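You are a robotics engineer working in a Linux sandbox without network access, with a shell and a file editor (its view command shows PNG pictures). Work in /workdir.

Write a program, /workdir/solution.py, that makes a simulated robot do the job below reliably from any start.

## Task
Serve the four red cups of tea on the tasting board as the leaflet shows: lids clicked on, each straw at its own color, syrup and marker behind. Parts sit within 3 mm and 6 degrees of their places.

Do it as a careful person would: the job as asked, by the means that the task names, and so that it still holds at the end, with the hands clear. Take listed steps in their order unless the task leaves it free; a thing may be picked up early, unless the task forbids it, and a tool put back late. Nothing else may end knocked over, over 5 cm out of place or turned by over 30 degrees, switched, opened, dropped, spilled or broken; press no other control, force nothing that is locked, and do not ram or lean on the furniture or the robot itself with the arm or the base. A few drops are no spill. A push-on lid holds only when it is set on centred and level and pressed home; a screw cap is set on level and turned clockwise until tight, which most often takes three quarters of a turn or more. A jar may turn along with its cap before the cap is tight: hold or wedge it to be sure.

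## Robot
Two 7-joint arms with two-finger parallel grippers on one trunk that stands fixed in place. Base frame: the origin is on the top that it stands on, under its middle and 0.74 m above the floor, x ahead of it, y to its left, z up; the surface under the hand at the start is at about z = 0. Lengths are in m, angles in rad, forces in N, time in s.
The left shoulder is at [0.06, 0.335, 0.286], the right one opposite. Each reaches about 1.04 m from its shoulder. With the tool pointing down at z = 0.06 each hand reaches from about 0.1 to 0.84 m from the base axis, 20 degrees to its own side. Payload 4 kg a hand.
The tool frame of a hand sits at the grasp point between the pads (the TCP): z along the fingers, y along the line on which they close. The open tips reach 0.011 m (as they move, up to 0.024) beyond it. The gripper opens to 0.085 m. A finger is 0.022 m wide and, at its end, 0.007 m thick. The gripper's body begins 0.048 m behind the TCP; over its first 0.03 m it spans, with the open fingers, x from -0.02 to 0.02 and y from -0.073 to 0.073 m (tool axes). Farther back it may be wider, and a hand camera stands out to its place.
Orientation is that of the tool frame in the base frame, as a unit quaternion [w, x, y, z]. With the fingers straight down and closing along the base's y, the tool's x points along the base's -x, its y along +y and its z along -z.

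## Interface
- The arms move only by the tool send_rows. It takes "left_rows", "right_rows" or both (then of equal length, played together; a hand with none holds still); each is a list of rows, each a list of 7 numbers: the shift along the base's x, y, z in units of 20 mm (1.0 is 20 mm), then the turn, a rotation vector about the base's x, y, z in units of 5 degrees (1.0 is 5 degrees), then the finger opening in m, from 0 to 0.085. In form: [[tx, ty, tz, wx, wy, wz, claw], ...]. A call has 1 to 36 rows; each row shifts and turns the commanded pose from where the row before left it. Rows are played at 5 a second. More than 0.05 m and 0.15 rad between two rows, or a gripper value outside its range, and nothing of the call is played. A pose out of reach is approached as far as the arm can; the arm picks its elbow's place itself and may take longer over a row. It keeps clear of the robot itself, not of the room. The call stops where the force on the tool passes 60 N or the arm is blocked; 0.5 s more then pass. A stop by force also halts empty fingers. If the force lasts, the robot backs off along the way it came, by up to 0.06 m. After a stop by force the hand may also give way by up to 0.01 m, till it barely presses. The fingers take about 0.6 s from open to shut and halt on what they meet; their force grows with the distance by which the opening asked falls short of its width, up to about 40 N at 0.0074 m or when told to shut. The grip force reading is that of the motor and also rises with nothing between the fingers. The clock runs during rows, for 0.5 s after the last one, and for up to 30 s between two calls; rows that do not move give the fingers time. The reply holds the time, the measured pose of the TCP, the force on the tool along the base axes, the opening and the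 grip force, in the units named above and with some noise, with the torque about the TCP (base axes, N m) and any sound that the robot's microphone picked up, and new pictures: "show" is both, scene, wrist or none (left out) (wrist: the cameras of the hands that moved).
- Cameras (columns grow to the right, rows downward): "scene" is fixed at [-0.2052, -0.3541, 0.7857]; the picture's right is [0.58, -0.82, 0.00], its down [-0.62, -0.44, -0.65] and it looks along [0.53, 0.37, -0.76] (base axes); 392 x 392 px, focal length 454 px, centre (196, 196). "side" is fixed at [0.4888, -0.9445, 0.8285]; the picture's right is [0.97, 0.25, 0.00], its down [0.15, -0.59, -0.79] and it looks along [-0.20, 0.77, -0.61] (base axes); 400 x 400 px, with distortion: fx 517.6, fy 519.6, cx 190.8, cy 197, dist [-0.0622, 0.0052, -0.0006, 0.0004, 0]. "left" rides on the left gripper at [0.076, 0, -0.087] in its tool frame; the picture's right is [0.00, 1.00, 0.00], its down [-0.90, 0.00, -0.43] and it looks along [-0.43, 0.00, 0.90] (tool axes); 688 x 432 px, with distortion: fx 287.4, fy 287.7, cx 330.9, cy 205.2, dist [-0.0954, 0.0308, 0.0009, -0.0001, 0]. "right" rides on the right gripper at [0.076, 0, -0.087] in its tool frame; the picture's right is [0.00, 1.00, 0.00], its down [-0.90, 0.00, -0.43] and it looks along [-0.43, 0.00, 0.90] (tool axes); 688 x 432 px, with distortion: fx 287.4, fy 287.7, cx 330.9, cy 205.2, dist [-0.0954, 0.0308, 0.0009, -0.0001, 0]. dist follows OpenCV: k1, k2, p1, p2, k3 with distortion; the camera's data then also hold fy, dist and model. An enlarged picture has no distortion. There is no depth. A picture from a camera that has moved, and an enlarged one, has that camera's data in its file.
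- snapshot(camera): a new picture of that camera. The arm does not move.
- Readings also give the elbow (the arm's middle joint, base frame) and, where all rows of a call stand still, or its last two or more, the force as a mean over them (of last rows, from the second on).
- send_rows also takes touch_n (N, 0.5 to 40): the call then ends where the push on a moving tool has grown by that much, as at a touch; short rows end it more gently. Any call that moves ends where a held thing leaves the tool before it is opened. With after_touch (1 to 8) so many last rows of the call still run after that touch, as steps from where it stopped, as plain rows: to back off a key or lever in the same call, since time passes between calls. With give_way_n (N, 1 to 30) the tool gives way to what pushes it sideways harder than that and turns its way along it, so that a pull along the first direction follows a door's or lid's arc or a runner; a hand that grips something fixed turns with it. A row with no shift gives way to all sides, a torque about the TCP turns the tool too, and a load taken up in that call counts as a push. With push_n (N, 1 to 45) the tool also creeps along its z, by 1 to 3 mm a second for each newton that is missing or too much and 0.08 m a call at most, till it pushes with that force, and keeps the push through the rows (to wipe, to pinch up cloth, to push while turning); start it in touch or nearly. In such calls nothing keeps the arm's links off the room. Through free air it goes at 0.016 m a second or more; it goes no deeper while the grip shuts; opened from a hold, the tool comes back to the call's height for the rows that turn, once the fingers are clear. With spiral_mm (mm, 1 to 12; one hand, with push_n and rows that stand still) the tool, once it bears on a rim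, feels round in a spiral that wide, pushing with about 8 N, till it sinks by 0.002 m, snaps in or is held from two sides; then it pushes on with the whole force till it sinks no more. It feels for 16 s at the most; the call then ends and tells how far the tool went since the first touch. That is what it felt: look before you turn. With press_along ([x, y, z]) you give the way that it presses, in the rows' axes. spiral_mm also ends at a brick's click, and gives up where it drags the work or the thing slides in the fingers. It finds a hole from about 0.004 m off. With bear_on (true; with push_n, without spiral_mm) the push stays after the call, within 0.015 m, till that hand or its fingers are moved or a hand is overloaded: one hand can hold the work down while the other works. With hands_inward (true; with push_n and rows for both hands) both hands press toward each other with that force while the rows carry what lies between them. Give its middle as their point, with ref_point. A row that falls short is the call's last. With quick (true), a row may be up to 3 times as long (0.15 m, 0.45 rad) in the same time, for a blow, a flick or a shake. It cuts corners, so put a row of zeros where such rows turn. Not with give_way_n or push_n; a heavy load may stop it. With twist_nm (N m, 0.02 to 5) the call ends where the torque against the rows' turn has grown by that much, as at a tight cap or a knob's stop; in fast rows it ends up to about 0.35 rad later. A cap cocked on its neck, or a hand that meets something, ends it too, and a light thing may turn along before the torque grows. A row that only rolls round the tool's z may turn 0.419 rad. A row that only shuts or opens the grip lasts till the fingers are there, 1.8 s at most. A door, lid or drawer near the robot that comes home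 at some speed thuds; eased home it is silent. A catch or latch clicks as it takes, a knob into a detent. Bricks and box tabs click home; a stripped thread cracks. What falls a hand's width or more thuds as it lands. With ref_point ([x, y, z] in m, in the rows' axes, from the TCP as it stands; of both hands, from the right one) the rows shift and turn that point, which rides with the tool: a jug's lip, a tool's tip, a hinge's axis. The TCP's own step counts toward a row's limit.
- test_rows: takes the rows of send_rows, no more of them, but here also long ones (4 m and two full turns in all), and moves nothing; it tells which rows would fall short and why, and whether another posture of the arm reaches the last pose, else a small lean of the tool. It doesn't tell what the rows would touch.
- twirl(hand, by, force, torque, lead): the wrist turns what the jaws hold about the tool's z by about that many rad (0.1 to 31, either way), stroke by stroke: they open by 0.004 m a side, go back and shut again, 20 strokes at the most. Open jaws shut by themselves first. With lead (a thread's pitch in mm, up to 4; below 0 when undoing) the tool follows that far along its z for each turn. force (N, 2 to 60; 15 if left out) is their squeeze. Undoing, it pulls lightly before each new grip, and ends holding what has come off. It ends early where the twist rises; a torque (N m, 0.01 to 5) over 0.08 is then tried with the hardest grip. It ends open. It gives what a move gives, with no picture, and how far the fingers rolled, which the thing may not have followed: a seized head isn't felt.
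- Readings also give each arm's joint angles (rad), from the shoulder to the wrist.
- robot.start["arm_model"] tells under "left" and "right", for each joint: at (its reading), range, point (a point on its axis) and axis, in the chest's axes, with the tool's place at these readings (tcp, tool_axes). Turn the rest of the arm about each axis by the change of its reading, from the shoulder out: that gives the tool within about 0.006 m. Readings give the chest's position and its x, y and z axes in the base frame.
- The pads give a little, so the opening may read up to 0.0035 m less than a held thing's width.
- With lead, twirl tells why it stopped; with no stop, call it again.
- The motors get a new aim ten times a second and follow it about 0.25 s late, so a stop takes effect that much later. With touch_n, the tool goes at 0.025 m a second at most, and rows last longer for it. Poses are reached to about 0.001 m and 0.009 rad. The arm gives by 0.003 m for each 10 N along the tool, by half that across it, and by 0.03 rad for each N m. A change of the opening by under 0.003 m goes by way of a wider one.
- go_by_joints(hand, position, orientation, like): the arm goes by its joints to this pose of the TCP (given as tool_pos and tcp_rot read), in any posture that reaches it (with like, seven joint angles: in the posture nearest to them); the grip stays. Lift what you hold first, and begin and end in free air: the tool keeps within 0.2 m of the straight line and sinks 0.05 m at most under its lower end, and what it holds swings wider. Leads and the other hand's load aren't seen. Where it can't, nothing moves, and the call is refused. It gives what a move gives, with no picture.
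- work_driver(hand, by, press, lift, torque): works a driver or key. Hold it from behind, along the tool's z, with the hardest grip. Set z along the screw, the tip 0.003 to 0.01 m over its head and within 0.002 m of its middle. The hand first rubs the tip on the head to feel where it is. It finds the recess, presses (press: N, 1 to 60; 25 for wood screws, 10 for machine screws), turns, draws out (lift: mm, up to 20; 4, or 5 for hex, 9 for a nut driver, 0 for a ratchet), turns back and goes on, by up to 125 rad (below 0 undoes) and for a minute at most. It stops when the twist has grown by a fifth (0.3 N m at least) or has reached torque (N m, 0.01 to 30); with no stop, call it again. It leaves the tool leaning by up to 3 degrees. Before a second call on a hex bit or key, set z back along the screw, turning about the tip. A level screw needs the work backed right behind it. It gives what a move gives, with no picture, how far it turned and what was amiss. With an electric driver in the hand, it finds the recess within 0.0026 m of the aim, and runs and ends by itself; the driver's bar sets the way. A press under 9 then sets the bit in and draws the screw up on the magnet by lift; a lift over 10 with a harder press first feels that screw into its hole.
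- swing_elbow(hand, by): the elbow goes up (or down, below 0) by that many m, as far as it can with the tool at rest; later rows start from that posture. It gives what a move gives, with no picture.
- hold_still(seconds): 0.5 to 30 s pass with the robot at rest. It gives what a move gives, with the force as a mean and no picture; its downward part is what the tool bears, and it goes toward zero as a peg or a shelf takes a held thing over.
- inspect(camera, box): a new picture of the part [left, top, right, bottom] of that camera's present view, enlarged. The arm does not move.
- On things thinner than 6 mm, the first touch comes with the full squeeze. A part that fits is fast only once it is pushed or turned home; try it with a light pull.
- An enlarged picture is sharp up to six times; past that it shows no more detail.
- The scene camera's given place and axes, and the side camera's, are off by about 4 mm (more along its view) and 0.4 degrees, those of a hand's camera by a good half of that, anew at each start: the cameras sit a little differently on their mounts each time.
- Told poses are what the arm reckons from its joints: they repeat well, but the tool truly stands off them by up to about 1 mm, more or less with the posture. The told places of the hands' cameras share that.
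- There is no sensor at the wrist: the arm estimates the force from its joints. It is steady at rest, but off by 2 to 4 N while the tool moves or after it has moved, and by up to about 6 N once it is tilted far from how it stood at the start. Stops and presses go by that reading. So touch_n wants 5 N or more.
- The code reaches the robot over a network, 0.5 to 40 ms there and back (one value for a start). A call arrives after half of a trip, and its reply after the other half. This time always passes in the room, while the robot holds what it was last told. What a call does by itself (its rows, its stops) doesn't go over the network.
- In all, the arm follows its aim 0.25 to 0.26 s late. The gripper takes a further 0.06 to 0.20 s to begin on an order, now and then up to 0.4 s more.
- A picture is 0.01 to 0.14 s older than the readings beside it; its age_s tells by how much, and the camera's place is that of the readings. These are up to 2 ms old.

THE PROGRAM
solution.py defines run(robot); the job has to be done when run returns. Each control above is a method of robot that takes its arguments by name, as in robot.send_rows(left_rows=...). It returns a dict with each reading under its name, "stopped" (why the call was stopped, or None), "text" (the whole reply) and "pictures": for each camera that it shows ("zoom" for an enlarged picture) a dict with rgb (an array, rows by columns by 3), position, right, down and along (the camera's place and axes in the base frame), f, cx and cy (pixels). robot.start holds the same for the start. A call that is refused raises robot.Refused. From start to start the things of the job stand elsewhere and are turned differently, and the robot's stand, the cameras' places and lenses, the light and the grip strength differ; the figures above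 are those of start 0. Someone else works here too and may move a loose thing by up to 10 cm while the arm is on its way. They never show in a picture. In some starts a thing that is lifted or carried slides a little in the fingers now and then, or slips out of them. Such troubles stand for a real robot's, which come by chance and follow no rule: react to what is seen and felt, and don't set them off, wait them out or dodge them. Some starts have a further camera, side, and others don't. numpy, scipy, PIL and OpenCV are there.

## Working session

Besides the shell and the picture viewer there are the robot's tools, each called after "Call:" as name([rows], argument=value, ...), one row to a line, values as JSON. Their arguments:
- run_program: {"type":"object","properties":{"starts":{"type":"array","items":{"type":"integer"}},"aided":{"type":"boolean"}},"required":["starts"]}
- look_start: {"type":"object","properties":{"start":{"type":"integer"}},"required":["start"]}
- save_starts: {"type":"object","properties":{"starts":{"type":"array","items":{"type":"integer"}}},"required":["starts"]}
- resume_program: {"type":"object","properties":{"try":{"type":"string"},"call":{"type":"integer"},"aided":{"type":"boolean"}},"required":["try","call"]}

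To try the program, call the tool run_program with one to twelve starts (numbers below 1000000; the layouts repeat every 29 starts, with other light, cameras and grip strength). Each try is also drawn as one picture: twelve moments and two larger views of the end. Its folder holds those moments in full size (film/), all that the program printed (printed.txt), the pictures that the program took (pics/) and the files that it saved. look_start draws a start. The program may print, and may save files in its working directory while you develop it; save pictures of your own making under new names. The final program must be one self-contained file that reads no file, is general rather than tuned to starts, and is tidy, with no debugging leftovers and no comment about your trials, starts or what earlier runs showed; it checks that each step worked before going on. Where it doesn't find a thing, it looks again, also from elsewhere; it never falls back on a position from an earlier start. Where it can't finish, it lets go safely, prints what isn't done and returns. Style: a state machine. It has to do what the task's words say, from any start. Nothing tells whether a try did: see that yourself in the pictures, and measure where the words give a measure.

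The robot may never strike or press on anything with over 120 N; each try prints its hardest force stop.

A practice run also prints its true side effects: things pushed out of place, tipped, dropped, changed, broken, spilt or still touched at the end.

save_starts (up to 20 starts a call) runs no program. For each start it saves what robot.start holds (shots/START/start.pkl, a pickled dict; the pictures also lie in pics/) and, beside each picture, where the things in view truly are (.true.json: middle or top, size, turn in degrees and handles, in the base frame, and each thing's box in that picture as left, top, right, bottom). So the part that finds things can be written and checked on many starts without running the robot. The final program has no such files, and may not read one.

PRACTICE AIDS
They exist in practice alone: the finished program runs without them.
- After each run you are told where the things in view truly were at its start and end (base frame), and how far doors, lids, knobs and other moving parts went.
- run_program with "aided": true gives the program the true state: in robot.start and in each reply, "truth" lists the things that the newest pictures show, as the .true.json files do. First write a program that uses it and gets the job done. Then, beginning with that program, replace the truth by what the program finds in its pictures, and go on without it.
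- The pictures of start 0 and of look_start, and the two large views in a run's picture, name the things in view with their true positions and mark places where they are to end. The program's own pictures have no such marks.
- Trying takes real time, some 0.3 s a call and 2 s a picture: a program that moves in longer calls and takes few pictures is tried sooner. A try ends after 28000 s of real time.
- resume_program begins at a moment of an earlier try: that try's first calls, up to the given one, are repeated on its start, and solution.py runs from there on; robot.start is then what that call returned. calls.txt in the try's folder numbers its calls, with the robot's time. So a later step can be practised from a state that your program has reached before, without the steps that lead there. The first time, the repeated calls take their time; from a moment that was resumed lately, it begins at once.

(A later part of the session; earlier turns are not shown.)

```bash
cd /workdir && cat src/c_outlines.py src/d_kinds.py src/e_search.py
```

```text
# ---------------------------------------------------------------------------------------------
# Shapes, and fitting their outlines to pictures
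# ---------------------------------------------------------------------------------------------

ANY, BRIGHTER, DARKER, BLUER = (0, 0, 0), (1, 1, 1), (-1, -1, -1), (-1, 1, 1)


class Circle(NamedTuple):
    """A level edge.  Arc picks the side as a camera sees it; inside is how its inside differs."""
    radius: float
    height: float
    arc: str = "all"
    inside: tuple = ANY
    centre: tuple = (0.0, 0.0)
    oval: float = 0.0


class Wall(NamedTuple):
    """A stretch of an upright cylinder or cone, seen by its two sides."""
    radius: float
    bottom: float
    top: float
    flare: float = 0.0


@dataclass(frozen=True, eq=False)
class Shape:
    """Edges that show in pictures, and the solid as (height, radius) pairs from the foot up."""
    circles: tuple
    walls: tuple = ()
    solid: tuple = ((0.0, 0.0), (0.0001, 0.0))

    @property
    def height(self):
        return self.solid[-1][0]

    @property
    def radius(self):
        return max(radius for _, radius in self.solid)


@dataclass(frozen=True, eq=False)
class Body:
    """A shape in the base frame; it stands on its foot, along the last of its axes."""
    shape: Shape
    foot: np.ndarray
    axes: np.ndarray = field(default_factory=lambda: np.eye(3))

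    @property
    def lean(self):
        return math.acos(min(self.axes[2, 2], 1.0))

    def at(self, height):
        return self.foot + height * self.axes[:, 2]

    def carry(self, points):
        return self.foot + points @ self.axes.T

    def moved(self, twist, pivot):
        """Turned about the pivot by twist[3:], then shifted by twist[:3]."""
        turn = turned(twist[3:])
        return Body(self.shape, pivot + turn @ (self.foot - pivot) + twist[:3], turn @ self.axes)

    def carried(self, pos, axes):
        """A body given in tool coordinates, for the tool at this pose."""
        return Body(self.shape, pos + axes @ self.foot, axes @ self.axes)

    def relative_to(self, pos, axes):
        return self.carried(-pos @ axes, axes.T)

    def wall(self, heights, eye):
        """Points at these heights on the side that faces the eye."""
        facing = level(bearing((eye - self.foot) @ self.axes))
        radii = np.interp(heights, *zip(*self.shape.solid))
        return self.carry(np.outer(radii, facing) + np.outer(heights, UP))

    def surface(self):
        """Points on the solid."""
        heights = np.linspace(0, self.shape.height, math.ceil(self.shape.height / 0.012) + 1)
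        radii = np.interp(heights, *zip(*self.shape.solid))
        spokes = np.array([level(angle) for angle in np.arange(12) * math.tau / 12])
        return self.carry((radii[:, None, None] * spokes + heights[:, None, None] * UP)
                          .reshape(-1, 3))

    def hides(self, points, eye):
        """Which of the points the solid hides from the eye."""
        points, eye = (points - self.foot) @ self.axes, (eye - self.foot) @ self.axes
        heights = np.linspace(0, self.shape.height, 32)
        radii = np.interp(heights, *zip(*self.shape.solid))
        share = (heights - points[:, 2:]) / (eye[2] - points[:, 2:])
        crossing = points[:, None, :2] + share[..., None] * (eye - points)[:, None, :2]
        return ((heights > points[:, 2:] + 0.003) & (np.linalg.norm(crossing, axis=2) < radii)).any(1)

    def outline(self, eye):
        """Edge points facing the eye, in own axes: rows of point, tangent, outward, inside."""
        eye = (eye - self.foot) @ self.axes
        rows = []
        for radius, height, arc, inside, centre, oval in self.shape.circles:
            angles = np.linspace(0, math.tau, int(16 + 1600 * radius), endpoint=False)
            outward = np.stack([np.cos(angles), np.sin(angles), 0 * angles], 1)
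            points = radius * outward * (1 + oval, 1 - oval, 1) + (*centre, height)
            facing = np.sum(outward * unit(eye - points), 1)
            edge = np.stack(np.broadcast_arrays(points, np.cross(UP, outward), outward, inside), 1)
            rows.append(edge[{"all": facing < 2, "near": facing > 0.03, "far": facing < 0}[arc]])
        for radius, bottom, top, flare in self.shape.walls:
            grazing = (radius + flare * eye[2]) / math.hypot(*eye[:2])
            heights = np.arange(bottom + 0.001, top, 0.0025)[:, None]
            for side in (-1, 1) if grazing < 0.7 else ():
                outward = level(bearing(eye) + side * math.acos(grazing))
                slope = UP + flare * outward
                rows.append(np.stack(np.broadcast_arrays(radius * outward + heights * slope, slope,
                                                         outward, ANY), 1))
        return np.concatenate(rows)


class Edges:
    """The points of a body's outline that one view shows, and how the picture meets them."""

    def __init__(self, body, view, blockers=()):
        self.view, self.lens = view, view.lens
        outline = body.outline(self.lens.origin)
        shown = view.shows(body.carry(outline[:, 0]), [*blockers, body])
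        self.share_shown = shown.mean()
        self.local, tangents, outward, self.inside = outline[shown].transpose(1, 0, 2)
        self.points = body.carry(self.local)
        self.pixels = self.lens.project(self.points)
        along, across = (self.lens.project(body.carry(self.local + 1e-4 * step)) - self.pixels
                         for step in (tangents, outward))
        normals = unit(along[:, ::-1] * (1, -1))
        self.normals = normals * np.sign(np.sum(normals * across, 1))[:, None]
        self.scale = view.pixels_per_metre(body.at(body.shape.height / 2))

    def agreement(self, points, blur):
        """For each copy of the points, the sum of how well a picture edge runs through them."""
        sigma = max(blur * self.scale, 0.8)
        image, pixels = self.view.smoothed(sigma), self.lens.project(points)
        across, along = (sample(image, pixels - step) - sample(image, pixels + step)
                         for step in (sigma * self.normals, sigma * self.normals[:, ::-1] * (1, -1)))
        across2, along2 = np.sum(across ** 2, -1), np.sum(along ** 2, -1)
        score = (across2 - along2) / (across2 + along2 + 14 ** 2)
        wrong_way = np.sum(across * self.inside, -1) < 0
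        return np.sum(np.where(wrong_way, 0, score) * sample(self.view.clear, pixels), -1)

    def snap(self, reach):
        """Find the picture's edge within reach of each point: sets targets and weights."""
        offsets = np.linspace(-1, 1, 33) * max(reach * self.scale, 2.5)
        step = max(0.00012 * self.scale, 0.7)
        image = self.view.smoothed(step)
        pixels = self.pixels[:, None] + offsets[:, None] * self.normals[:, None]
        change = (sample(image, pixels - step * self.normals[:, None])
                  - sample(image, pixels + step * self.normals[:, None]))
        strength = np.linalg.norm(change, axis=2)
        strength[np.sum(change * self.inside[:, None], 2) < 0] = 0
        best = np.argmax(strength * np.exp(-np.linspace(-1, 1, 33) ** 2), 1).clip(1, 31)
        rows = np.arange(len(best))
        for _ in range(8):
            best = (best + np.sign(strength[rows, best + 1] - strength[rows, best - 1]).astype(int)
                    * (np.maximum(strength[rows, best + 1], strength[rows, best - 1])
                       > strength[rows, best])).clip(1, 31)
        before, peak, after = (strength[rows, best + k] for k in (-1, 0, 1))
        fine = np.clip((after - before) / (2 * (2 * peak - before - after) + 1e-6), -1, 1)
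        found = offsets[best] + fine * (offsets[1] - offsets[0])
        self.targets = self.pixels + found[:, None] * self.normals
        self.weights = ramp(peak, 5, 25) * (peak >= np.maximum(before, after))

    def misses(self, body, lens):
        """Distances of the outline from the snapped edges, in units of their uncertainty."""
        miss = np.sum((lens.project(body.carry(self.local)) - self.targets) * self.normals, 1)
        return self.weights * miss / (0.3 + 0.00008 * self.scale)


class Fit(NamedTuple):
    body: Body
    support: float


def solve(misses, parameters):
    """Robust Gauss-Newton steps for parameters that are scaled to a prior of one."""
    for _ in range(6):
        miss = misses(parameters)
        slopes = np.stack([(misses(parameters + step) - miss) / 0.001
                           for step in 0.001 * np.eye(len(parameters))], 1)
        weights = 0.25 / (1 + (miss / max(2 * np.median(np.abs(miss)), 0.8)) ** 2)
        parameters = parameters - np.linalg.solve(
            slopes.T @ (weights[:, None] * slopes) + np.eye(len(parameters)),
            slopes.T @ (weights * miss) + parameters)
    return parameters


def fit(body, views, freedom, pivot=None, blockers=()):
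    """Fit a body to the views.

    Each row of freedom is a twist by which the body may be off, as one standard deviation.
    The longer ones are searched on a grid first.  The support is the share of the shown outline
    that lies on edges of the pictures.
    """
    pivot = body.foot if pivot is None else pivot

    def edges_of(guess):
        edges = [Edges(guess, view, blockers) for view in views]
        return [e for e in edges if e.share_shown > 0.2]

    edges = edges_of(body)
    if not edges:
        return Fit(body, 0.0)
    lever = np.linalg.norm(edges[0].points - pivot, axis=1).mean()
    spans = 2.5 * np.linalg.norm(freedom * np.repeat([1, lever], 3), axis=1)
    spacing = max(0.001, (np.prod(2 * spans[spans > 0.003]) / 1500) ** (1 / max(sum(spans > 0.003), 1)))
    grid = np.array(list(itertools.product(*(
        np.linspace(-2.5, 2.5, 2 * round(span / spacing) + 1) if span > 0.003 else [0.0]
        for span in spans))))
    twists = grid @ freedom
    turns = turned(twists[:, 3:])
    scores = sum(e.agreement(pivot + twists[:, None, :3]
                             + np.einsum("kij,nj->kni", turns, e.points - pivot), 0.5 * spacing)
                 for e in edges) / sum(len(e.points) for e in edges)
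    parameters = grid[np.argmax(scores - 0.003 * np.sum(grid ** 2, 1))]

    for reach in (1.6 * spacing, 0.001, 0.0006):
        edges = edges_of(body.moved(parameters @ freedom, pivot))
        if not edges:
            return Fit(body, 0.0)
        for e in edges:
            e.snap(reach)
        parameters = solve(lambda p: np.concatenate(
            [e.misses(body.moved(p @ freedom, pivot), e.lens) for e in edges]), parameters)
    body = body.moved(parameters @ freedom, pivot)
    return Fit(body, sum(e.agreement(body.carry(e.local)[None], 0.0002)[0] for e in edges)
               / sum(len(e.points) for e in edges))


def freedoms(shift, turn=(0, 0, 0), axes=np.eye(3)):
    """Rows of twists for standard deviations along and about the given axes."""
    rows = np.diag([*shift, *turn]) @ np.kron(np.eye(2), axes.T)
    return rows[rows.any(1)]

# ---------------------------------------------------------------------------------------------
# The things of the job
# ---------------------------------------------------------------------------------------------

BOARD_TOP = 0.032
RING_SPOTS = [(0.0, 0.075 * (1.5 - index)) for index in range(4)]
BIG_HOLE_SPOT, SMALL_HOLE_SPOT = (0.068, 0.075), (0.068, -0.075)

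RING = Shape((Circle(0.027, 0.0, inside=BLUER), Circle(0.0212, 0.0, inside=(1, -1, -1))))
BIG_HOLE = Shape((Circle(0.015, 0.0, inside=DARKER),))
SMALL_HOLE = Shape((Circle(0.0045, 0.0, inside=DARKER),))
BOARD = Shape(tuple(shape.circles[0]._replace(centre=spot) for shape, spot in (
    *((RING, spot) for spot in RING_SPOTS), (BIG_HOLE, BIG_HOLE_SPOT), (SMALL_HOLE, SMALL_HOLE_SPOT))))

CUP = Shape((Circle(0.0245, 0.0455, inside=BRIGHTER), Circle(0.0215, 0.0462, inside=DARKER)),
            solid=((0.0, 0.015), (0.043, 0.0222), (0.044, 0.0245), (0.047, 0.0245)))
PINCHED_CUP = Shape((*(rim._replace(oval=0.02) for rim in CUP.circles), Circle(0.0155, 0.0005, "near")),
                    (Wall(0.0155, 0.001, 0.025, flare=0.15),), CUP.solid)
LID = Shape((Circle(0.0266, 0.0, "near"), Circle(0.0266, 0.009), Circle(0.023, 0.009),
             Circle(0.0053, 0.013, inside=DARKER)),
            solid=((0.0, 0.0266), (0.008, 0.0266), (0.0085, 0.0067), (0.013, 0.0067)))
STRAW = Shape((Circle(0.003, 0.0, "near"), Circle(0.003, 0.095, "far")), (Wall(0.003, 0.0, 0.095),),
              ((0.0, 0.003), (0.095, 0.003)))
BOTTLE = Shape((Circle(0.014, 0.0, "near"), Circle(0.014, 0.023, "near"),
                Circle(0.014, 0.047, "near"), Circle(0.009, 0.0615, "near"),
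                Circle(0.009, 0.076, "far", DARKER)),
               (Wall(0.014, 0.0, 0.053), Wall(0.009, 0.063, 0.076)),
               ((0.0, 0.014), (0.053, 0.014), (0.0615, 0.009), (0.076, 0.009)))
MARKER = Shape((Circle(0.004, 0.001, "near"), Circle(0.011, 0.079, "near"),
                Circle(0.011, 0.099, "far")),
               (Wall(0.004, 0.002, 0.075), Wall(0.011, 0.079, 0.099)),
               ((0.0, 0.004), (0.075, 0.004), (0.079, 0.011), (0.1, 0.011)))

# ---------------------------------------------------------------------------------------------
# Searching the table: pictures are redrawn as seen from straight above
# ---------------------------------------------------------------------------------------------

CELL = 0.002
PLAN = np.stack(np.meshgrid(np.arange(-0.14, 0.62, CELL), np.arange(-0.8, 0.62, CELL), [0.0],
                            indexing="ij"), -1)[:, :, 0].astype(np.float32)
CUP_IN_RACK, STICK_IN_HOLDER = 0.025, 0.007


def from_above(view, image, z):
    """A picture, or a map of it, as it would lie on the level plane at this height."""
    return sample(image, view.lens.project(PLAN + z * UP))


def circle_kernel(radius):
    ticks = np.arange(-math.ceil(radius / CELL) - 1, math.ceil(radius / CELL) + 2) * CELL
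    x, y = np.meshgrid(ticks, ticks)
    weights = np.maximum(1 - np.abs(np.hypot(x, y) - radius) / CELL, 0)
    return weights / weights.sum(), np.arctan2(y, x)


def circle_mean(plan, radius):
    return cv2.filter2D(plan, -1, circle_kernel(radius)[0])


def circle_edge(plan, radius):
    """How much of the circle round each cell runs along an edge."""
    dx, dy = cv2.Sobel(plan, -1, 1, 0) / 4, cv2.Sobel(plan, -1, 0, 1) / 4
    power = dx * dx + dy * dy + 12 ** 2
    weights, angle = circle_kernel(radius)
    return (cv2.filter2D((dx * dx - dy * dy) / power, -1, weights * np.cos(2 * angle))
            + cv2.filter2D(2 * dx * dy / power, -1, weights * np.sin(2 * angle)))


def ring_likeness(view):
    tint = from_above(view, view.colours.max(2), BOARD_TOP)
    return circle_mean(tint, 0.024) - circle_mean(tint, 0.033)


def cup_likeness(view):
    z = CUP_IN_RACK + 0.046
    white = from_above(view, view.smoothed(0.5).min(2), z)
    red = from_above(view, view.tint(-5, 10, 0.6), z)
    return ((circle_edge(white, 0.0255) + circle_edge(white, 0.0205)) / 2
            * ramp(circle_mean(red, 0.03), 0.0, 0.15))


def lid_likeness(view):
    grey = view.smoothed(0.5).mean(2)
    top, boss = from_above(view, grey, 0.007), from_above(view, grey, 0.0105)
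    hole = 1 - circle_mean(boss, 0.001) / (circle_mean(boss, 0.013) + 1)
    plain = 1 - ramp(circle_mean(from_above(view, view.hsv[..., 1], 0.007), 0.015), 0.15, 0.3)
    return (circle_edge(top, 0.027) + np.clip(ndimage.maximum_filter(hole, 3), 0, 0.4)) * plain


def straw_likeness(view):
    """One channel for each colour."""
    column = np.stack([from_above(view, view.colours, z) for z in np.linspace(0.036, 0.098, 5)])
    column = 0.5 * (column.mean(0) + column.min(0))
    return column - circle_mean(column, 0.008)


def marker_likeness(view):
    orange = view.tint(12, 30, 0.75)
    top, neck = (from_above(view, orange, STICK_IN_HOLDER + h) for h in (0.099, 0.081))
    return (np.minimum(circle_mean(top, 0.007), circle_mean(neck, 0.007))
            - circle_mean(top, 0.017))


def bottle_likeness(view):
    dark = 1 - ramp(view.hsv[..., 2], 0.3, 0.5)
    cap, shoulder = from_above(view, dark, 0.075), from_above(view, view.tint(12, 36, 0.6), 0.053)
    return ((circle_mean(cap, 0.005) - circle_mean(cap, 0.016))
            * ramp(circle_mean(shoulder, 0.012), 0.0, 0.3))


def combined(likeness, views, z):
    """The mean of a likeness over the views that show each cell at this height."""
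    total = weights = 0
    for view in views:
        shown = cv2.blur(from_above(view, view.clear, z), (17, 17))
        distance2 = np.sum((PLAN + z * UP - view.lens.origin) ** 2, 2)
        weight = (ramp(shown, 0.7, 1.0) * 0.1 / distance2)[..., None]
        total, weights = total + weight * np.atleast_3d(likeness(view)), weights + weight
    return (total / np.maximum(weights, 0.1)).astype(np.float32)


def cell_of(point):
    return tuple(np.round((point - PLAN[0, 0])[:2] / CELL).astype(int))


def peaks(scores, count, least):
    """The best places on a map, at least 2 cm apart."""
    tops = np.argwhere((scores == ndimage.maximum_filter(scores, 21)) & (scores > least))
    return [PLAN[i, j].astype(float) for i, j in sorted(tops, key=lambda t: -scores[tuple(t)])[:count]]


def bottle_paint(view, body):
    """How well the picture shows brown glass with a pale label where the body is."""
    eye = view.lens.origin
    return math.sqrt(view.mean_at(view.tint(10, 38, 0.5), body.wall([0.018, 0.05, 0.055], eye))
                     * view.mean_at(view.tint(38, 75, 0.2), body.wall([0.029, 0.035, 0.041], eye)))


def colour_of(views, points, blockers=()):
    """Which of the four colours the views show at these points."""
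    return list(HUES)[np.argmax(sum(view.mean_at(view.colours, points, blockers) for view in views))]
```

```bash
cd /workdir && cat src/f_arm.py src/g_scene.py
```

```text
# ---------------------------------------------------------------------------------------------
# Moving an arm
# ---------------------------------------------------------------------------------------------

class Setback(Exception):
    """A step did not go as planned; the state machine decides how to go on."""


class Arm:
    """One arm with its readings, its moves and its camera."""

    def __init__(self, robot, side):
        self.robot, self.side = robot, side
        self.sign = 1 if side == "left" else -1
        start = robot.start
        self.shoulder = np.add(start["chest position"], start["arm_model"][side]["point"][1])
        self.rest = Pose(at_height(self.shoulder + 0.36 * level(1.1 * self.sign), 0.4),
                         1.9 * self.sign, 0.0)
        self.read(start)
        self.opening = FULLY_OPEN
        self.mount = Lens.of(start["pictures"][side]).carried(-self.pos @ self.axes, self.axes.T)
        self.camera_fix, self.colour_gains = np.zeros(6), None

    def read(self, reply):
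        w, x, y, z = reply[f"{self.side}_tcp_rot"]
        self.pos = np.array(reply[f"{self.side}_tool_pos"])
        self.axes = Rotation.from_quat([x, y, z, w]).as_matrix()
        self.force = np.array(reply[f"{self.side}_contact_force"])
        self.width = reply[f"{self.side}_width"]
        self.elbow = np.array(reply[f"{self.side}_elbow"])
        self.wrist_joint = reply[f"{self.side}_joint angles"][6]
        self.stopped, self.report = reply["stopped"], reply["text"]

    @property
    def pose(self):
        return Pose.nearest(self.pos, self.axes)

    def posture(self, pose):
        """Elbow and wrist for this pose with the elbow up, and the strain (inf: out of reach)."""
        pointing = pose.axes[:, 2]
        wrist = pose.pos - WRIST_TO_TCP * pointing
        span = np.linalg.norm(wrist - self.shoulder)
        out = (wrist - self.shoulder) / span
        along = min((UPPER_ARM ** 2 - FOREARM ** 2 + span ** 2) / (2 * span), UPPER_ARM)
        elbow = (self.shoulder + along * out
                 + math.sqrt(UPPER_ARM ** 2 - along ** 2) * unit(UP - out[2] * out))
        hinge = np.cross(unit(wrist - elbow), pointing)
        bend = math.atan2(np.linalg.norm(hinge), unit(wrist - elbow) @ pointing)
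        roll = -self.sign * math.atan2(*(hinge @ pose.axes[:, :2])) % math.tau
        if not (0.258 < span < 0.715 and apart(wrist, self.shoulder) > 0.17 and 0.3 < bend < 1.85
                and 0.25 < roll < math.tau - 0.5 and abs(bearing(out)) < 2.3
                and out[0] * hinge[1] > out[1] * hinge[0]):
            return elbow, wrist, math.inf
        strain = (max(0.29 - span, span - 0.66, 0) / 0.04 + max(0.5 - bend, 0) / 0.2
                  + max(0.45 - roll, 0) / 0.3 + max(roll - 3.6, 0) / 3)
        return elbow, wrist, strain

    def twist(self, pose, near):
        """The yaw against the bearing from the shoulder, counted from the wrist's end stop."""
        twist = self.sign * (pose.yaw - bearing(pose.pos - self.shoulder))
        return near + math.remainder(twist - near, math.tau)

    def sweep(self, start, goal):
        """A function of 0..1 that goes round the shoulder and never across the wrist's stop."""
        ends = np.array([[bearing(p.pos - self.shoulder), apart(p.pos, self.shoulder), p.pos[2],
                          self.twist(p, near), p.pitch]
                         for p, near in ((start, math.pi - self.wrist_joint), (goal, math.pi))])
        half_angle = min(abs(ends[1, 0] - ends[0, 0]) / 2, 1.0)
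        closest = min(ends[:, 1].min(), 0.33)

        def at(t):
            angle, radius, z, twist, pitch = ends[0] + t * (ends[1] - ends[0])
            chord = radius * math.cos(half_angle) / math.cos(half_angle * (2 * t - 1))
            pos = at_height(self.shoulder + max(chord, closest) * level(angle), z)
            return Pose(pos, angle + self.sign * twist, pitch)
        return at

    @staticmethod
    def line(start, goal):
        """A function of 0..1 that shifts straight and turns the short way."""
        swing = math.remainder(goal.yaw - start.yaw, math.tau)
        return lambda t: Pose(start.pos + t * (goal.pos - start.pos), start.yaw + t * swing,
                              start.pitch + t * (goal.pitch - start.pitch))

    @staticmethod
    def steps(leg, pace):
        """Poses along a leg, easing in and out; pace 1 is close to the longest rows allowed."""
        probes = [leg(t) for t in np.linspace(0, 1, 21)]
        longest = 20 * max(max(np.linalg.norm(b.pos - a.pos) / 0.044,
                               np.linalg.norm(turn_between(a.axes, b.axes)) / 0.13)
                           for a, b in zip(probes, probes[1:]))
        if longest < 0.002:
            return []
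        count = math.ceil(longest / pace) + 1
        speeds = np.minimum(np.minimum(np.arange(1, count + 1), np.arange(count, 0, -1)), 2)
        return [leg(t) for t in np.cumsum(speeds) / speeds.sum()]

    def twists_through(self, poses):
        places = [(self.pos, self.axes), *((pose.pos, pose.axes) for pose in poses)]
        return [np.r_[b[0] - a[0], turn_between(a[1], b[1])] for a, b in zip(places, places[1:])]

    def rows(self, twists):
        units = np.repeat([0.02, math.radians(5)], 3)
        return {f"{self.side}_rows": [[*(twist / units).tolist(), float(self.opening)]
                                      for twist in twists]}

    def send(self, twists, **options):
        """Play rows.  False if the robot stopped early or fell short."""
        self.read(self.robot.send_rows(**self.rows(twists), **options))
        return not self.stopped and "out of reach" not in self.report

    def send_freely(self, twists):
        if not self.send(twists):
            raise Setback(f"the {self.side} arm stopped: {self.stopped or 'out of reach'}")

    def go(self, legs, pace=1.0):
        """Move through free air along the legs and come to rest."""
        poses = [pose for leg in legs for pose in self.steps(leg, pace)] + [legs[-1](1.0)]
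        twists = self.twists_through(poses)
        for batch in np.array_split(twists, math.ceil(len(twists) / 36)):
            self.send_freely(batch)

    def would_pass(self, legs):
        """Ask the robot whether its own body and joints let it through."""
        poses = []
        for leg in legs:
            steps = self.steps(leg, 1.0)
            poses += steps[::-max(math.ceil(len(steps) * len(legs) / 36), 2)][::-1]
        try:
            return not poses or "fall short" not in self.robot.test_rows(
                **self.rows(self.twists_through(poses)))["text"]
        except self.robot.Refused:
            return False

    @staticmethod
    def straight(vector, step):
        count = min(max(math.ceil(np.linalg.norm(vector) / step), 1), 35)
        return [np.r_[vector / count, 0, 0, 0]] * count + [np.zeros(6)]

    def shift(self, vector, step=0.015):
        self.send_freely(self.straight(vector, step))

    def lower(self, distance, step=0.005, force=6):
        """Go straight down.  True if something was touched on the way."""
        if self.send(self.straight(-distance * UP, step), touch_n=force):
            return False
        if "as much as was asked" not in self.report:
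            raise Setback(f"the {self.side} arm stopped: {self.stopped or 'out of reach'}")
        return True

    def settle(self, goal, point=np.zeros(3), tolerance=0.0003):
        """Take out what is left between the goal and the measured pose, at a point of the tool."""
        for attempt in range(5):
            turn = turn_between(self.axes, goal.axes)
            error = goal.carry(point) - self.pos - self.axes @ point
            if np.linalg.norm(turn) > 0.006 and attempt < 2:
                self.go([self.line(self.pose, goal)], 0.4)
            elif np.linalg.norm(error * (1, 1, 0.4)) > tolerance:
                self.shift(error)
            else:
                break

    def grip(self, opening):
        self.opening = opening
        self.send([np.zeros(6)])

    def look(self, body=None, margin=0.008):
        """A picture from the hand camera; with a body, enlarged round it."""
        if body is None:
            picture = self.robot.snapshot(camera=self.side)["pictures"][self.side]
        else:
            lens = self.mount.carried(self.pos, self.axes).corrected(self.camera_fix)
            points = body.carry(body.outline(lens.origin)[:, 0])
            pads = margin * np.concatenate([lens.axes.T[:2], -lens.axes.T[:2]])
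            box = lens.box_round((points[:, None] + pads).reshape(-1, 3))
            picture = self.robot.inspect(camera=self.side, box=box)["pictures"]["zoom"]
        view = View(picture, self)
        if self.colour_gains is None:
            self.colour_gains = view.grey_gains()
        return view


# ---------------------------------------------------------------------------------------------
# What is known about the table
# ---------------------------------------------------------------------------------------------

@dataclass(frozen=True, eq=False)
class Kind:
    """How a kind of part is found, gripped and seated.  Heights are those of its foot."""
    name: str
    shape: Shape
    likeness: Callable
    rest: float       # where it waits
    tips: float       # the fingertips above its foot when it is gripped
    opening: float    # the finger opening that goes round it
    width: float      # the opening that is read when it is held
    squeeze: float    # the opening that is asked for to hold it
    entry: float      # above the foot of its target as the two meet
    home: float       # above the foot of its target when it is seated

    def hold(self, pitch):
        """The part in tool coordinates, gripped upright by a hand with this pitch."""
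        axes = Pose(np.zeros(3), 0.0, pitch).axes.T
        off_centre = min(PAD_HALF_WIDTH * math.sin(pitch), 0.005)
        height = self.tips + (PAD_HALF_WIDTH - off_centre) * math.sin(pitch)
        return Body(self.shape, (-off_centre, 0, tip_reach(self.width)) - height * axes[:, 2], axes)


CUPS = Kind("cup", CUP, cup_likeness, CUP_IN_RACK, 0.032, 0.062, 0.047, 0.044, 0.0, -0.0125)
LIDS = Kind("lid", LID, lid_likeness, 0.0, 0.002, 0.066, 0.054, 0.047, 0.047, 0.042)
STRAWS = Kind("straw", STRAW, straw_likeness, STICK_IN_HOLDER, 0.0705, 0.018, 0.006, 0.001,
              0.013, -0.038)
SYRUP = Kind("syrup bottle", BOTTLE, bottle_likeness, 0.0, 0.04, 0.042, 0.028, 0.021, 0.0, -0.015)
MARKERS = Kind("marker", MARKER, marker_likeness, STICK_IN_HOLDER, 0.08, 0.035, 0.0216, 0.015,
               0.0, -0.02)
LEAFLET_ORDER = (CUPS, LIDS, STRAWS, SYRUP, MARKERS)


@dataclass(eq=False)
class Part:
    """A loose part.  It fits the seats with the same label."""
    kind: Kind
    body: Body
    label: object = None
    setbacks: int = 0

    @property
    def block(self):
        return Block(self.body.at(self.kind.shape.height / 2), self.body.surface()[:, 2].max(),
                     self.kind.shape.radius + self.kind.shape.height / 2 * math.sin(self.body.lean))


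@dataclass(eq=False)
class Seat:
    """A place for a part: in a hole of the board, or on the part in the seat below."""
    name: str
    kind: Kind
    label: object = None
    hole: Body = None
    below: "Seat" = None
    part: Part = None


class Clutter:
    """Other people's things: places that look coloured from every side."""

    def __init__(self, views, known):
        cells = PLAN[::3, ::3].astype(float)
        filled = np.ones(cells.shape[:2], bool)
        for block in known:
            filled &= block.distance(cells.reshape(-1, 3)).reshape(filled.shape) > 0.015
        points = [np.array([[0.0, 0.0, -1.0]])]
        for z in np.arange(0.012, 0.16, 0.015):
            seen = plain = 0
            for view in views:
                pixels = view.lens.project(cells + z * UP)
                shown = sample(view.clear, pixels) > 0.99
                seen, plain = seen + shown, plain + shown * (sample(view.hsv[..., 1], pixels) < 0.27)
            filled &= (seen > 1) & (plain < 0.2 * seen)
            points.append(cells[ndimage.binary_opening(filled)] + z * UP)
        self.tree = spatial.cKDTree(np.concatenate(points))

    def distance(self, points):
        return self.tree.query(points, distance_upper_bound=0.05)[0] - 0.005

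    def could_touch(self, point, reach):
        return self.tree.query(point)[0] < reach + 0.1


@dataclass
class Leaflets:
    """The room that the leaflets may take up; they lean back from a line along the rack."""
    front: np.ndarray
    back: np.ndarray

    def behind(self, body):
        """They can't be where this body stands."""
        depth = (body.foot - self.front) @ self.back + body.shape.radius + 0.004
        return replace(self, front=self.front + max(depth, 0) * self.back)

    def distance(self, points):
        ahead = (self.front - points) @ self.back + 0.7 * points[:, 2]
        return np.maximum(np.maximum(0.82 * ahead, points[:, 2] - 0.27), 0)

    def could_touch(self, point, reach):
        return self.distance(point[None])[0] < reach


def row_block(bodies, top, half_size):
    """The stand of a row of parts."""
    feet = np.array([body.foot for body in bodies])
    along = np.linalg.svd(feet - feet.mean(0))[2][0]
    return Block(feet.mean(0), top, 0.0, half_size, math.remainder(bearing(along) + math.pi / 2, math.pi))


class Scene:
    """The board, the parts and what stands round them."""

    def __init__(self):
        self.board = self.leaflets = self.clutter = None
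        self.stands, self.parts, self.seats = [], [], []

    def blocks(self, *without):
        blocks = [*self.stands, *(part.block for part in self.parts if part not in without)]
        if self.board is not None:
            blocks.append(Block(self.board.carry(np.array([0.025, 0.0, 0.0])), BOARD_TOP, 0.0,
                                (0.07, 0.155), bearing(self.board.axes[:, 0])))
        return blocks

    def obstacles(self, *without):
        if self.clutter is None:
            return [Block(np.zeros(3), 0.14, 2.0)]
        leaflets = self.leaflets
        for part in without:
            leaflets = leaflets.behind(part.body)
        return [*self.blocks(*without), self.clutter, leaflets]

    def blockers(self, *without):
        """Whatever may hide an edge from a camera."""
        return [*self.blocks(*self.parts), *(p.body for p in self.parts if p not in without)]

    def target(self, seat):
        """What the seat's part goes onto or into."""
        if seat.below:
            return seat.below.part.body
        return seat.hole.carried(self.board.foot, self.board.axes)

    def free_parts(self, kind):
        seated = [seat.part for seat in self.seats]
        return [part for part in self.parts if part.kind is kind and part not in seated]

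    def track_board(self, views, held=None):
        """Find the board, first where it was.  What is on it moves along.  False if not seen."""
        seated = [seat.part for seat in self.seats if seat.part]
        leeway = freedoms((0.002, 0.002, 0.0007), (0, 0, 0.012))
        for guess in itertools.chain([self.board] if self.board else [], self.board_guesses(views)):
            riders = [part.body.relative_to(self.board.foot, self.board.axes) for part in seated]
            blockers = [rider.carried(guess.foot, guess.axes) for rider in riders]
            seen = fit(guess, views, leeway, blockers=blockers + ([held] if held else []))
            if seen.support > 0.6:
                self.board = replace(seen.body, foot=at_height(seen.body.foot, BOARD_TOP))
                for part, rider in zip(seated, riders):
                    part.body = rider.carried(self.board.foot, self.board.axes)
                return True
        return False

    @staticmethod
    def board_guesses(views):
        """The likeliest places for a row of four rings."""
        scores = combined(ring_likeness, views, BOARD_TOP)[..., 0]
        spots, rings = np.c_[RING_SPOTS, np.zeros(4)], peaks(scores, 10, 0.1)
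        guesses = [Body(BOARD, at_height(ring - axes @ spot, BOARD_TOP), axes)
                   for axes in turned(np.outer(np.arange(-0.9, 0.9, 0.02), UP))
                   for ring in rings for spot in spots]
        yield from sorted(guesses, key=lambda guess: -np.sqrt(ndimage.map_coordinates(
            scores, ((guess.carry(spots) - PLAN[0, 0]) / CELL)[:, :2].T, order=1).clip(0)).sum())[:2]

    def calibrate(self, arm, views):
        """Find how the camera sits on the hand from views of the board."""
        edges = []
        for view in views:
            seen = fit(self.board, [view], freedoms((0.003, 0.003, 0.002), (0.004, 0.004, 0.01)))
            if seen.support > 0.7:
                edges.append(Edges(seen.body, view))
                edges[-1].snap(0.0006)
        if len(edges) < 2:
            return False
        scales = np.r_[0.0015, 0.0015, 0.002, [0.004] * 3, 0.005, 0.005, 0.0004, 0.001, 0.001, 0.02,
                       [0.00025] * 3 * len(edges)]

        def misses(parameters):
            fix, twist, slack = np.split(parameters * scales, [6, 12])
            return np.concatenate([
                e.misses(self.board.moved(twist + np.r_[shift, 0, 0, 0], self.board.foot),
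                         e.view.told_lens.corrected(fix))
                for e, shift in zip(edges, slack.reshape(-1, 3))])

        parameters = solve(misses, np.zeros(len(scales)))
        arm.camera_fix = (parameters * scales)[:6]
        return np.abs(parameters[12:]).max() < 5

    def sight(self, kind, body, views, leeway, without=()):
        """Fit a part near where it is thought to be, in the nearest three of the views."""
        middle = body.at(kind.shape.height / 2)
        views = sorted((view for view in views if view.shows(middle[None]).all() or len(views) < 4),
                       key=lambda view: np.linalg.norm(view.lens.origin - middle))[:3]
        stand = [Block(body.foot, body.foot[2] + 0.021, 0.02)] if kind.rest == STICK_IN_HOLDER else []
        seen = fit(body, views, freedoms((leeway, leeway, 0.0007)),
                   blockers=self.blockers(*without) + stand)
        if kind is SYRUP and views:
            paint = max(bottle_paint(view, seen.body) for view in views)
            return Fit(seen.body, seen.support * ramp(paint, 0.1, 0.5))
        return seen

    def candidates(self, kind, views, count, near=None):
        """Parts of a kind that stand as they do when they wait, the clearest first."""
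        scores = combined(kind.likeness, views, kind.rest + 0.7 * kind.shape.height)
        if near is not None:
            scores[np.linalg.norm(PLAN - at_height(near, 0.0), axis=2) > 0.26] = 0
        found = []
        for channel, label in enumerate(HUES if kind is STRAWS else [None]):
            layer, fits = scores[..., channel], []
            for spot in peaks(layer, count + 4, max(0.1, 0.4 * layer.max())):
                seen = self.sight(kind, Body(kind.shape, at_height(spot, kind.rest)), views, 0.002,
                                  self.free_parts(kind))
                if seen.support > 0.33:
                    fits.append((seen.support + layer[cell_of(spot)], Part(kind, seen.body, label)))
            found += [part for _, part in sorted(fits, key=lambda pair: -pair[0])[:count]]
        return found

    def take_stock(self, views):
        """Find all parts and their surroundings.  Returns the kinds of which some are missing."""
        self.parts = []
        found = {kind: self.candidates(kind, views, count)
                 for kind, count in ((CUPS, 4), (LIDS, 4), (SYRUP, 1), (MARKERS, 1))}
        found[STRAWS] = [part for marker in found[MARKERS]
                         for part in self.candidates(STRAWS, views, 1, marker.body.foot)]
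        missing = [kind for kind in LEAFLET_ORDER
                   if len(found[kind]) < (1 if kind in (SYRUP, MARKERS) else 4)]
        self.parts = [part for kind in LEAFLET_ORDER for part in found[kind]]
        if CUPS in missing or STRAWS in missing:
            return missing
        for index, cup in enumerate(sorted(found[CUPS], key=lambda part: -part.body.foot[1])):
            cup.label = index
        rack = row_block([part.body for part in found[CUPS]], 0.038, (0.044, 0.16))
        holder = row_block([part.body for part in found[STRAWS] + found[MARKERS]], 0.028, (0.023, 0.09))
        self.stands = [rack, holder]
        self.leaflets = Leaflets(rack.centre + 0.045 * level(rack.yaw), level(rack.yaw))
        self.clutter = Clutter(views, self.blocks())
        self.lay_out_seats(views)
        return missing

    def lay_out_seats(self, views):
        def hole(shape, spot):
            return Body(shape, np.array([*spot, 0.0]))

        self.seats = [Seat("the syrup bottle", SYRUP, hole=hole(BIG_HOLE, BIG_HOLE_SPOT)),
                      Seat("the marker", MARKERS, hole=hole(SMALL_HOLE, SMALL_HOLE_SPOT))]
        for index, spot in enumerate(RING_SPOTS):
            paint = np.array([(*spot, 0.0) + 0.024 * level(angle) for angle in np.arange(0, 6.2, 0.3)])
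            colour = colour_of(views, self.board.carry(paint))
            cup = Seat(f"the cup at {colour}", CUPS, index, hole=hole(RING, spot))
            lid = Seat(f"the lid at {colour}", LIDS, below=cup)
            self.seats += [cup, lid, Seat(f"the {colour} straw", STRAWS, colour, below=lid)]
```

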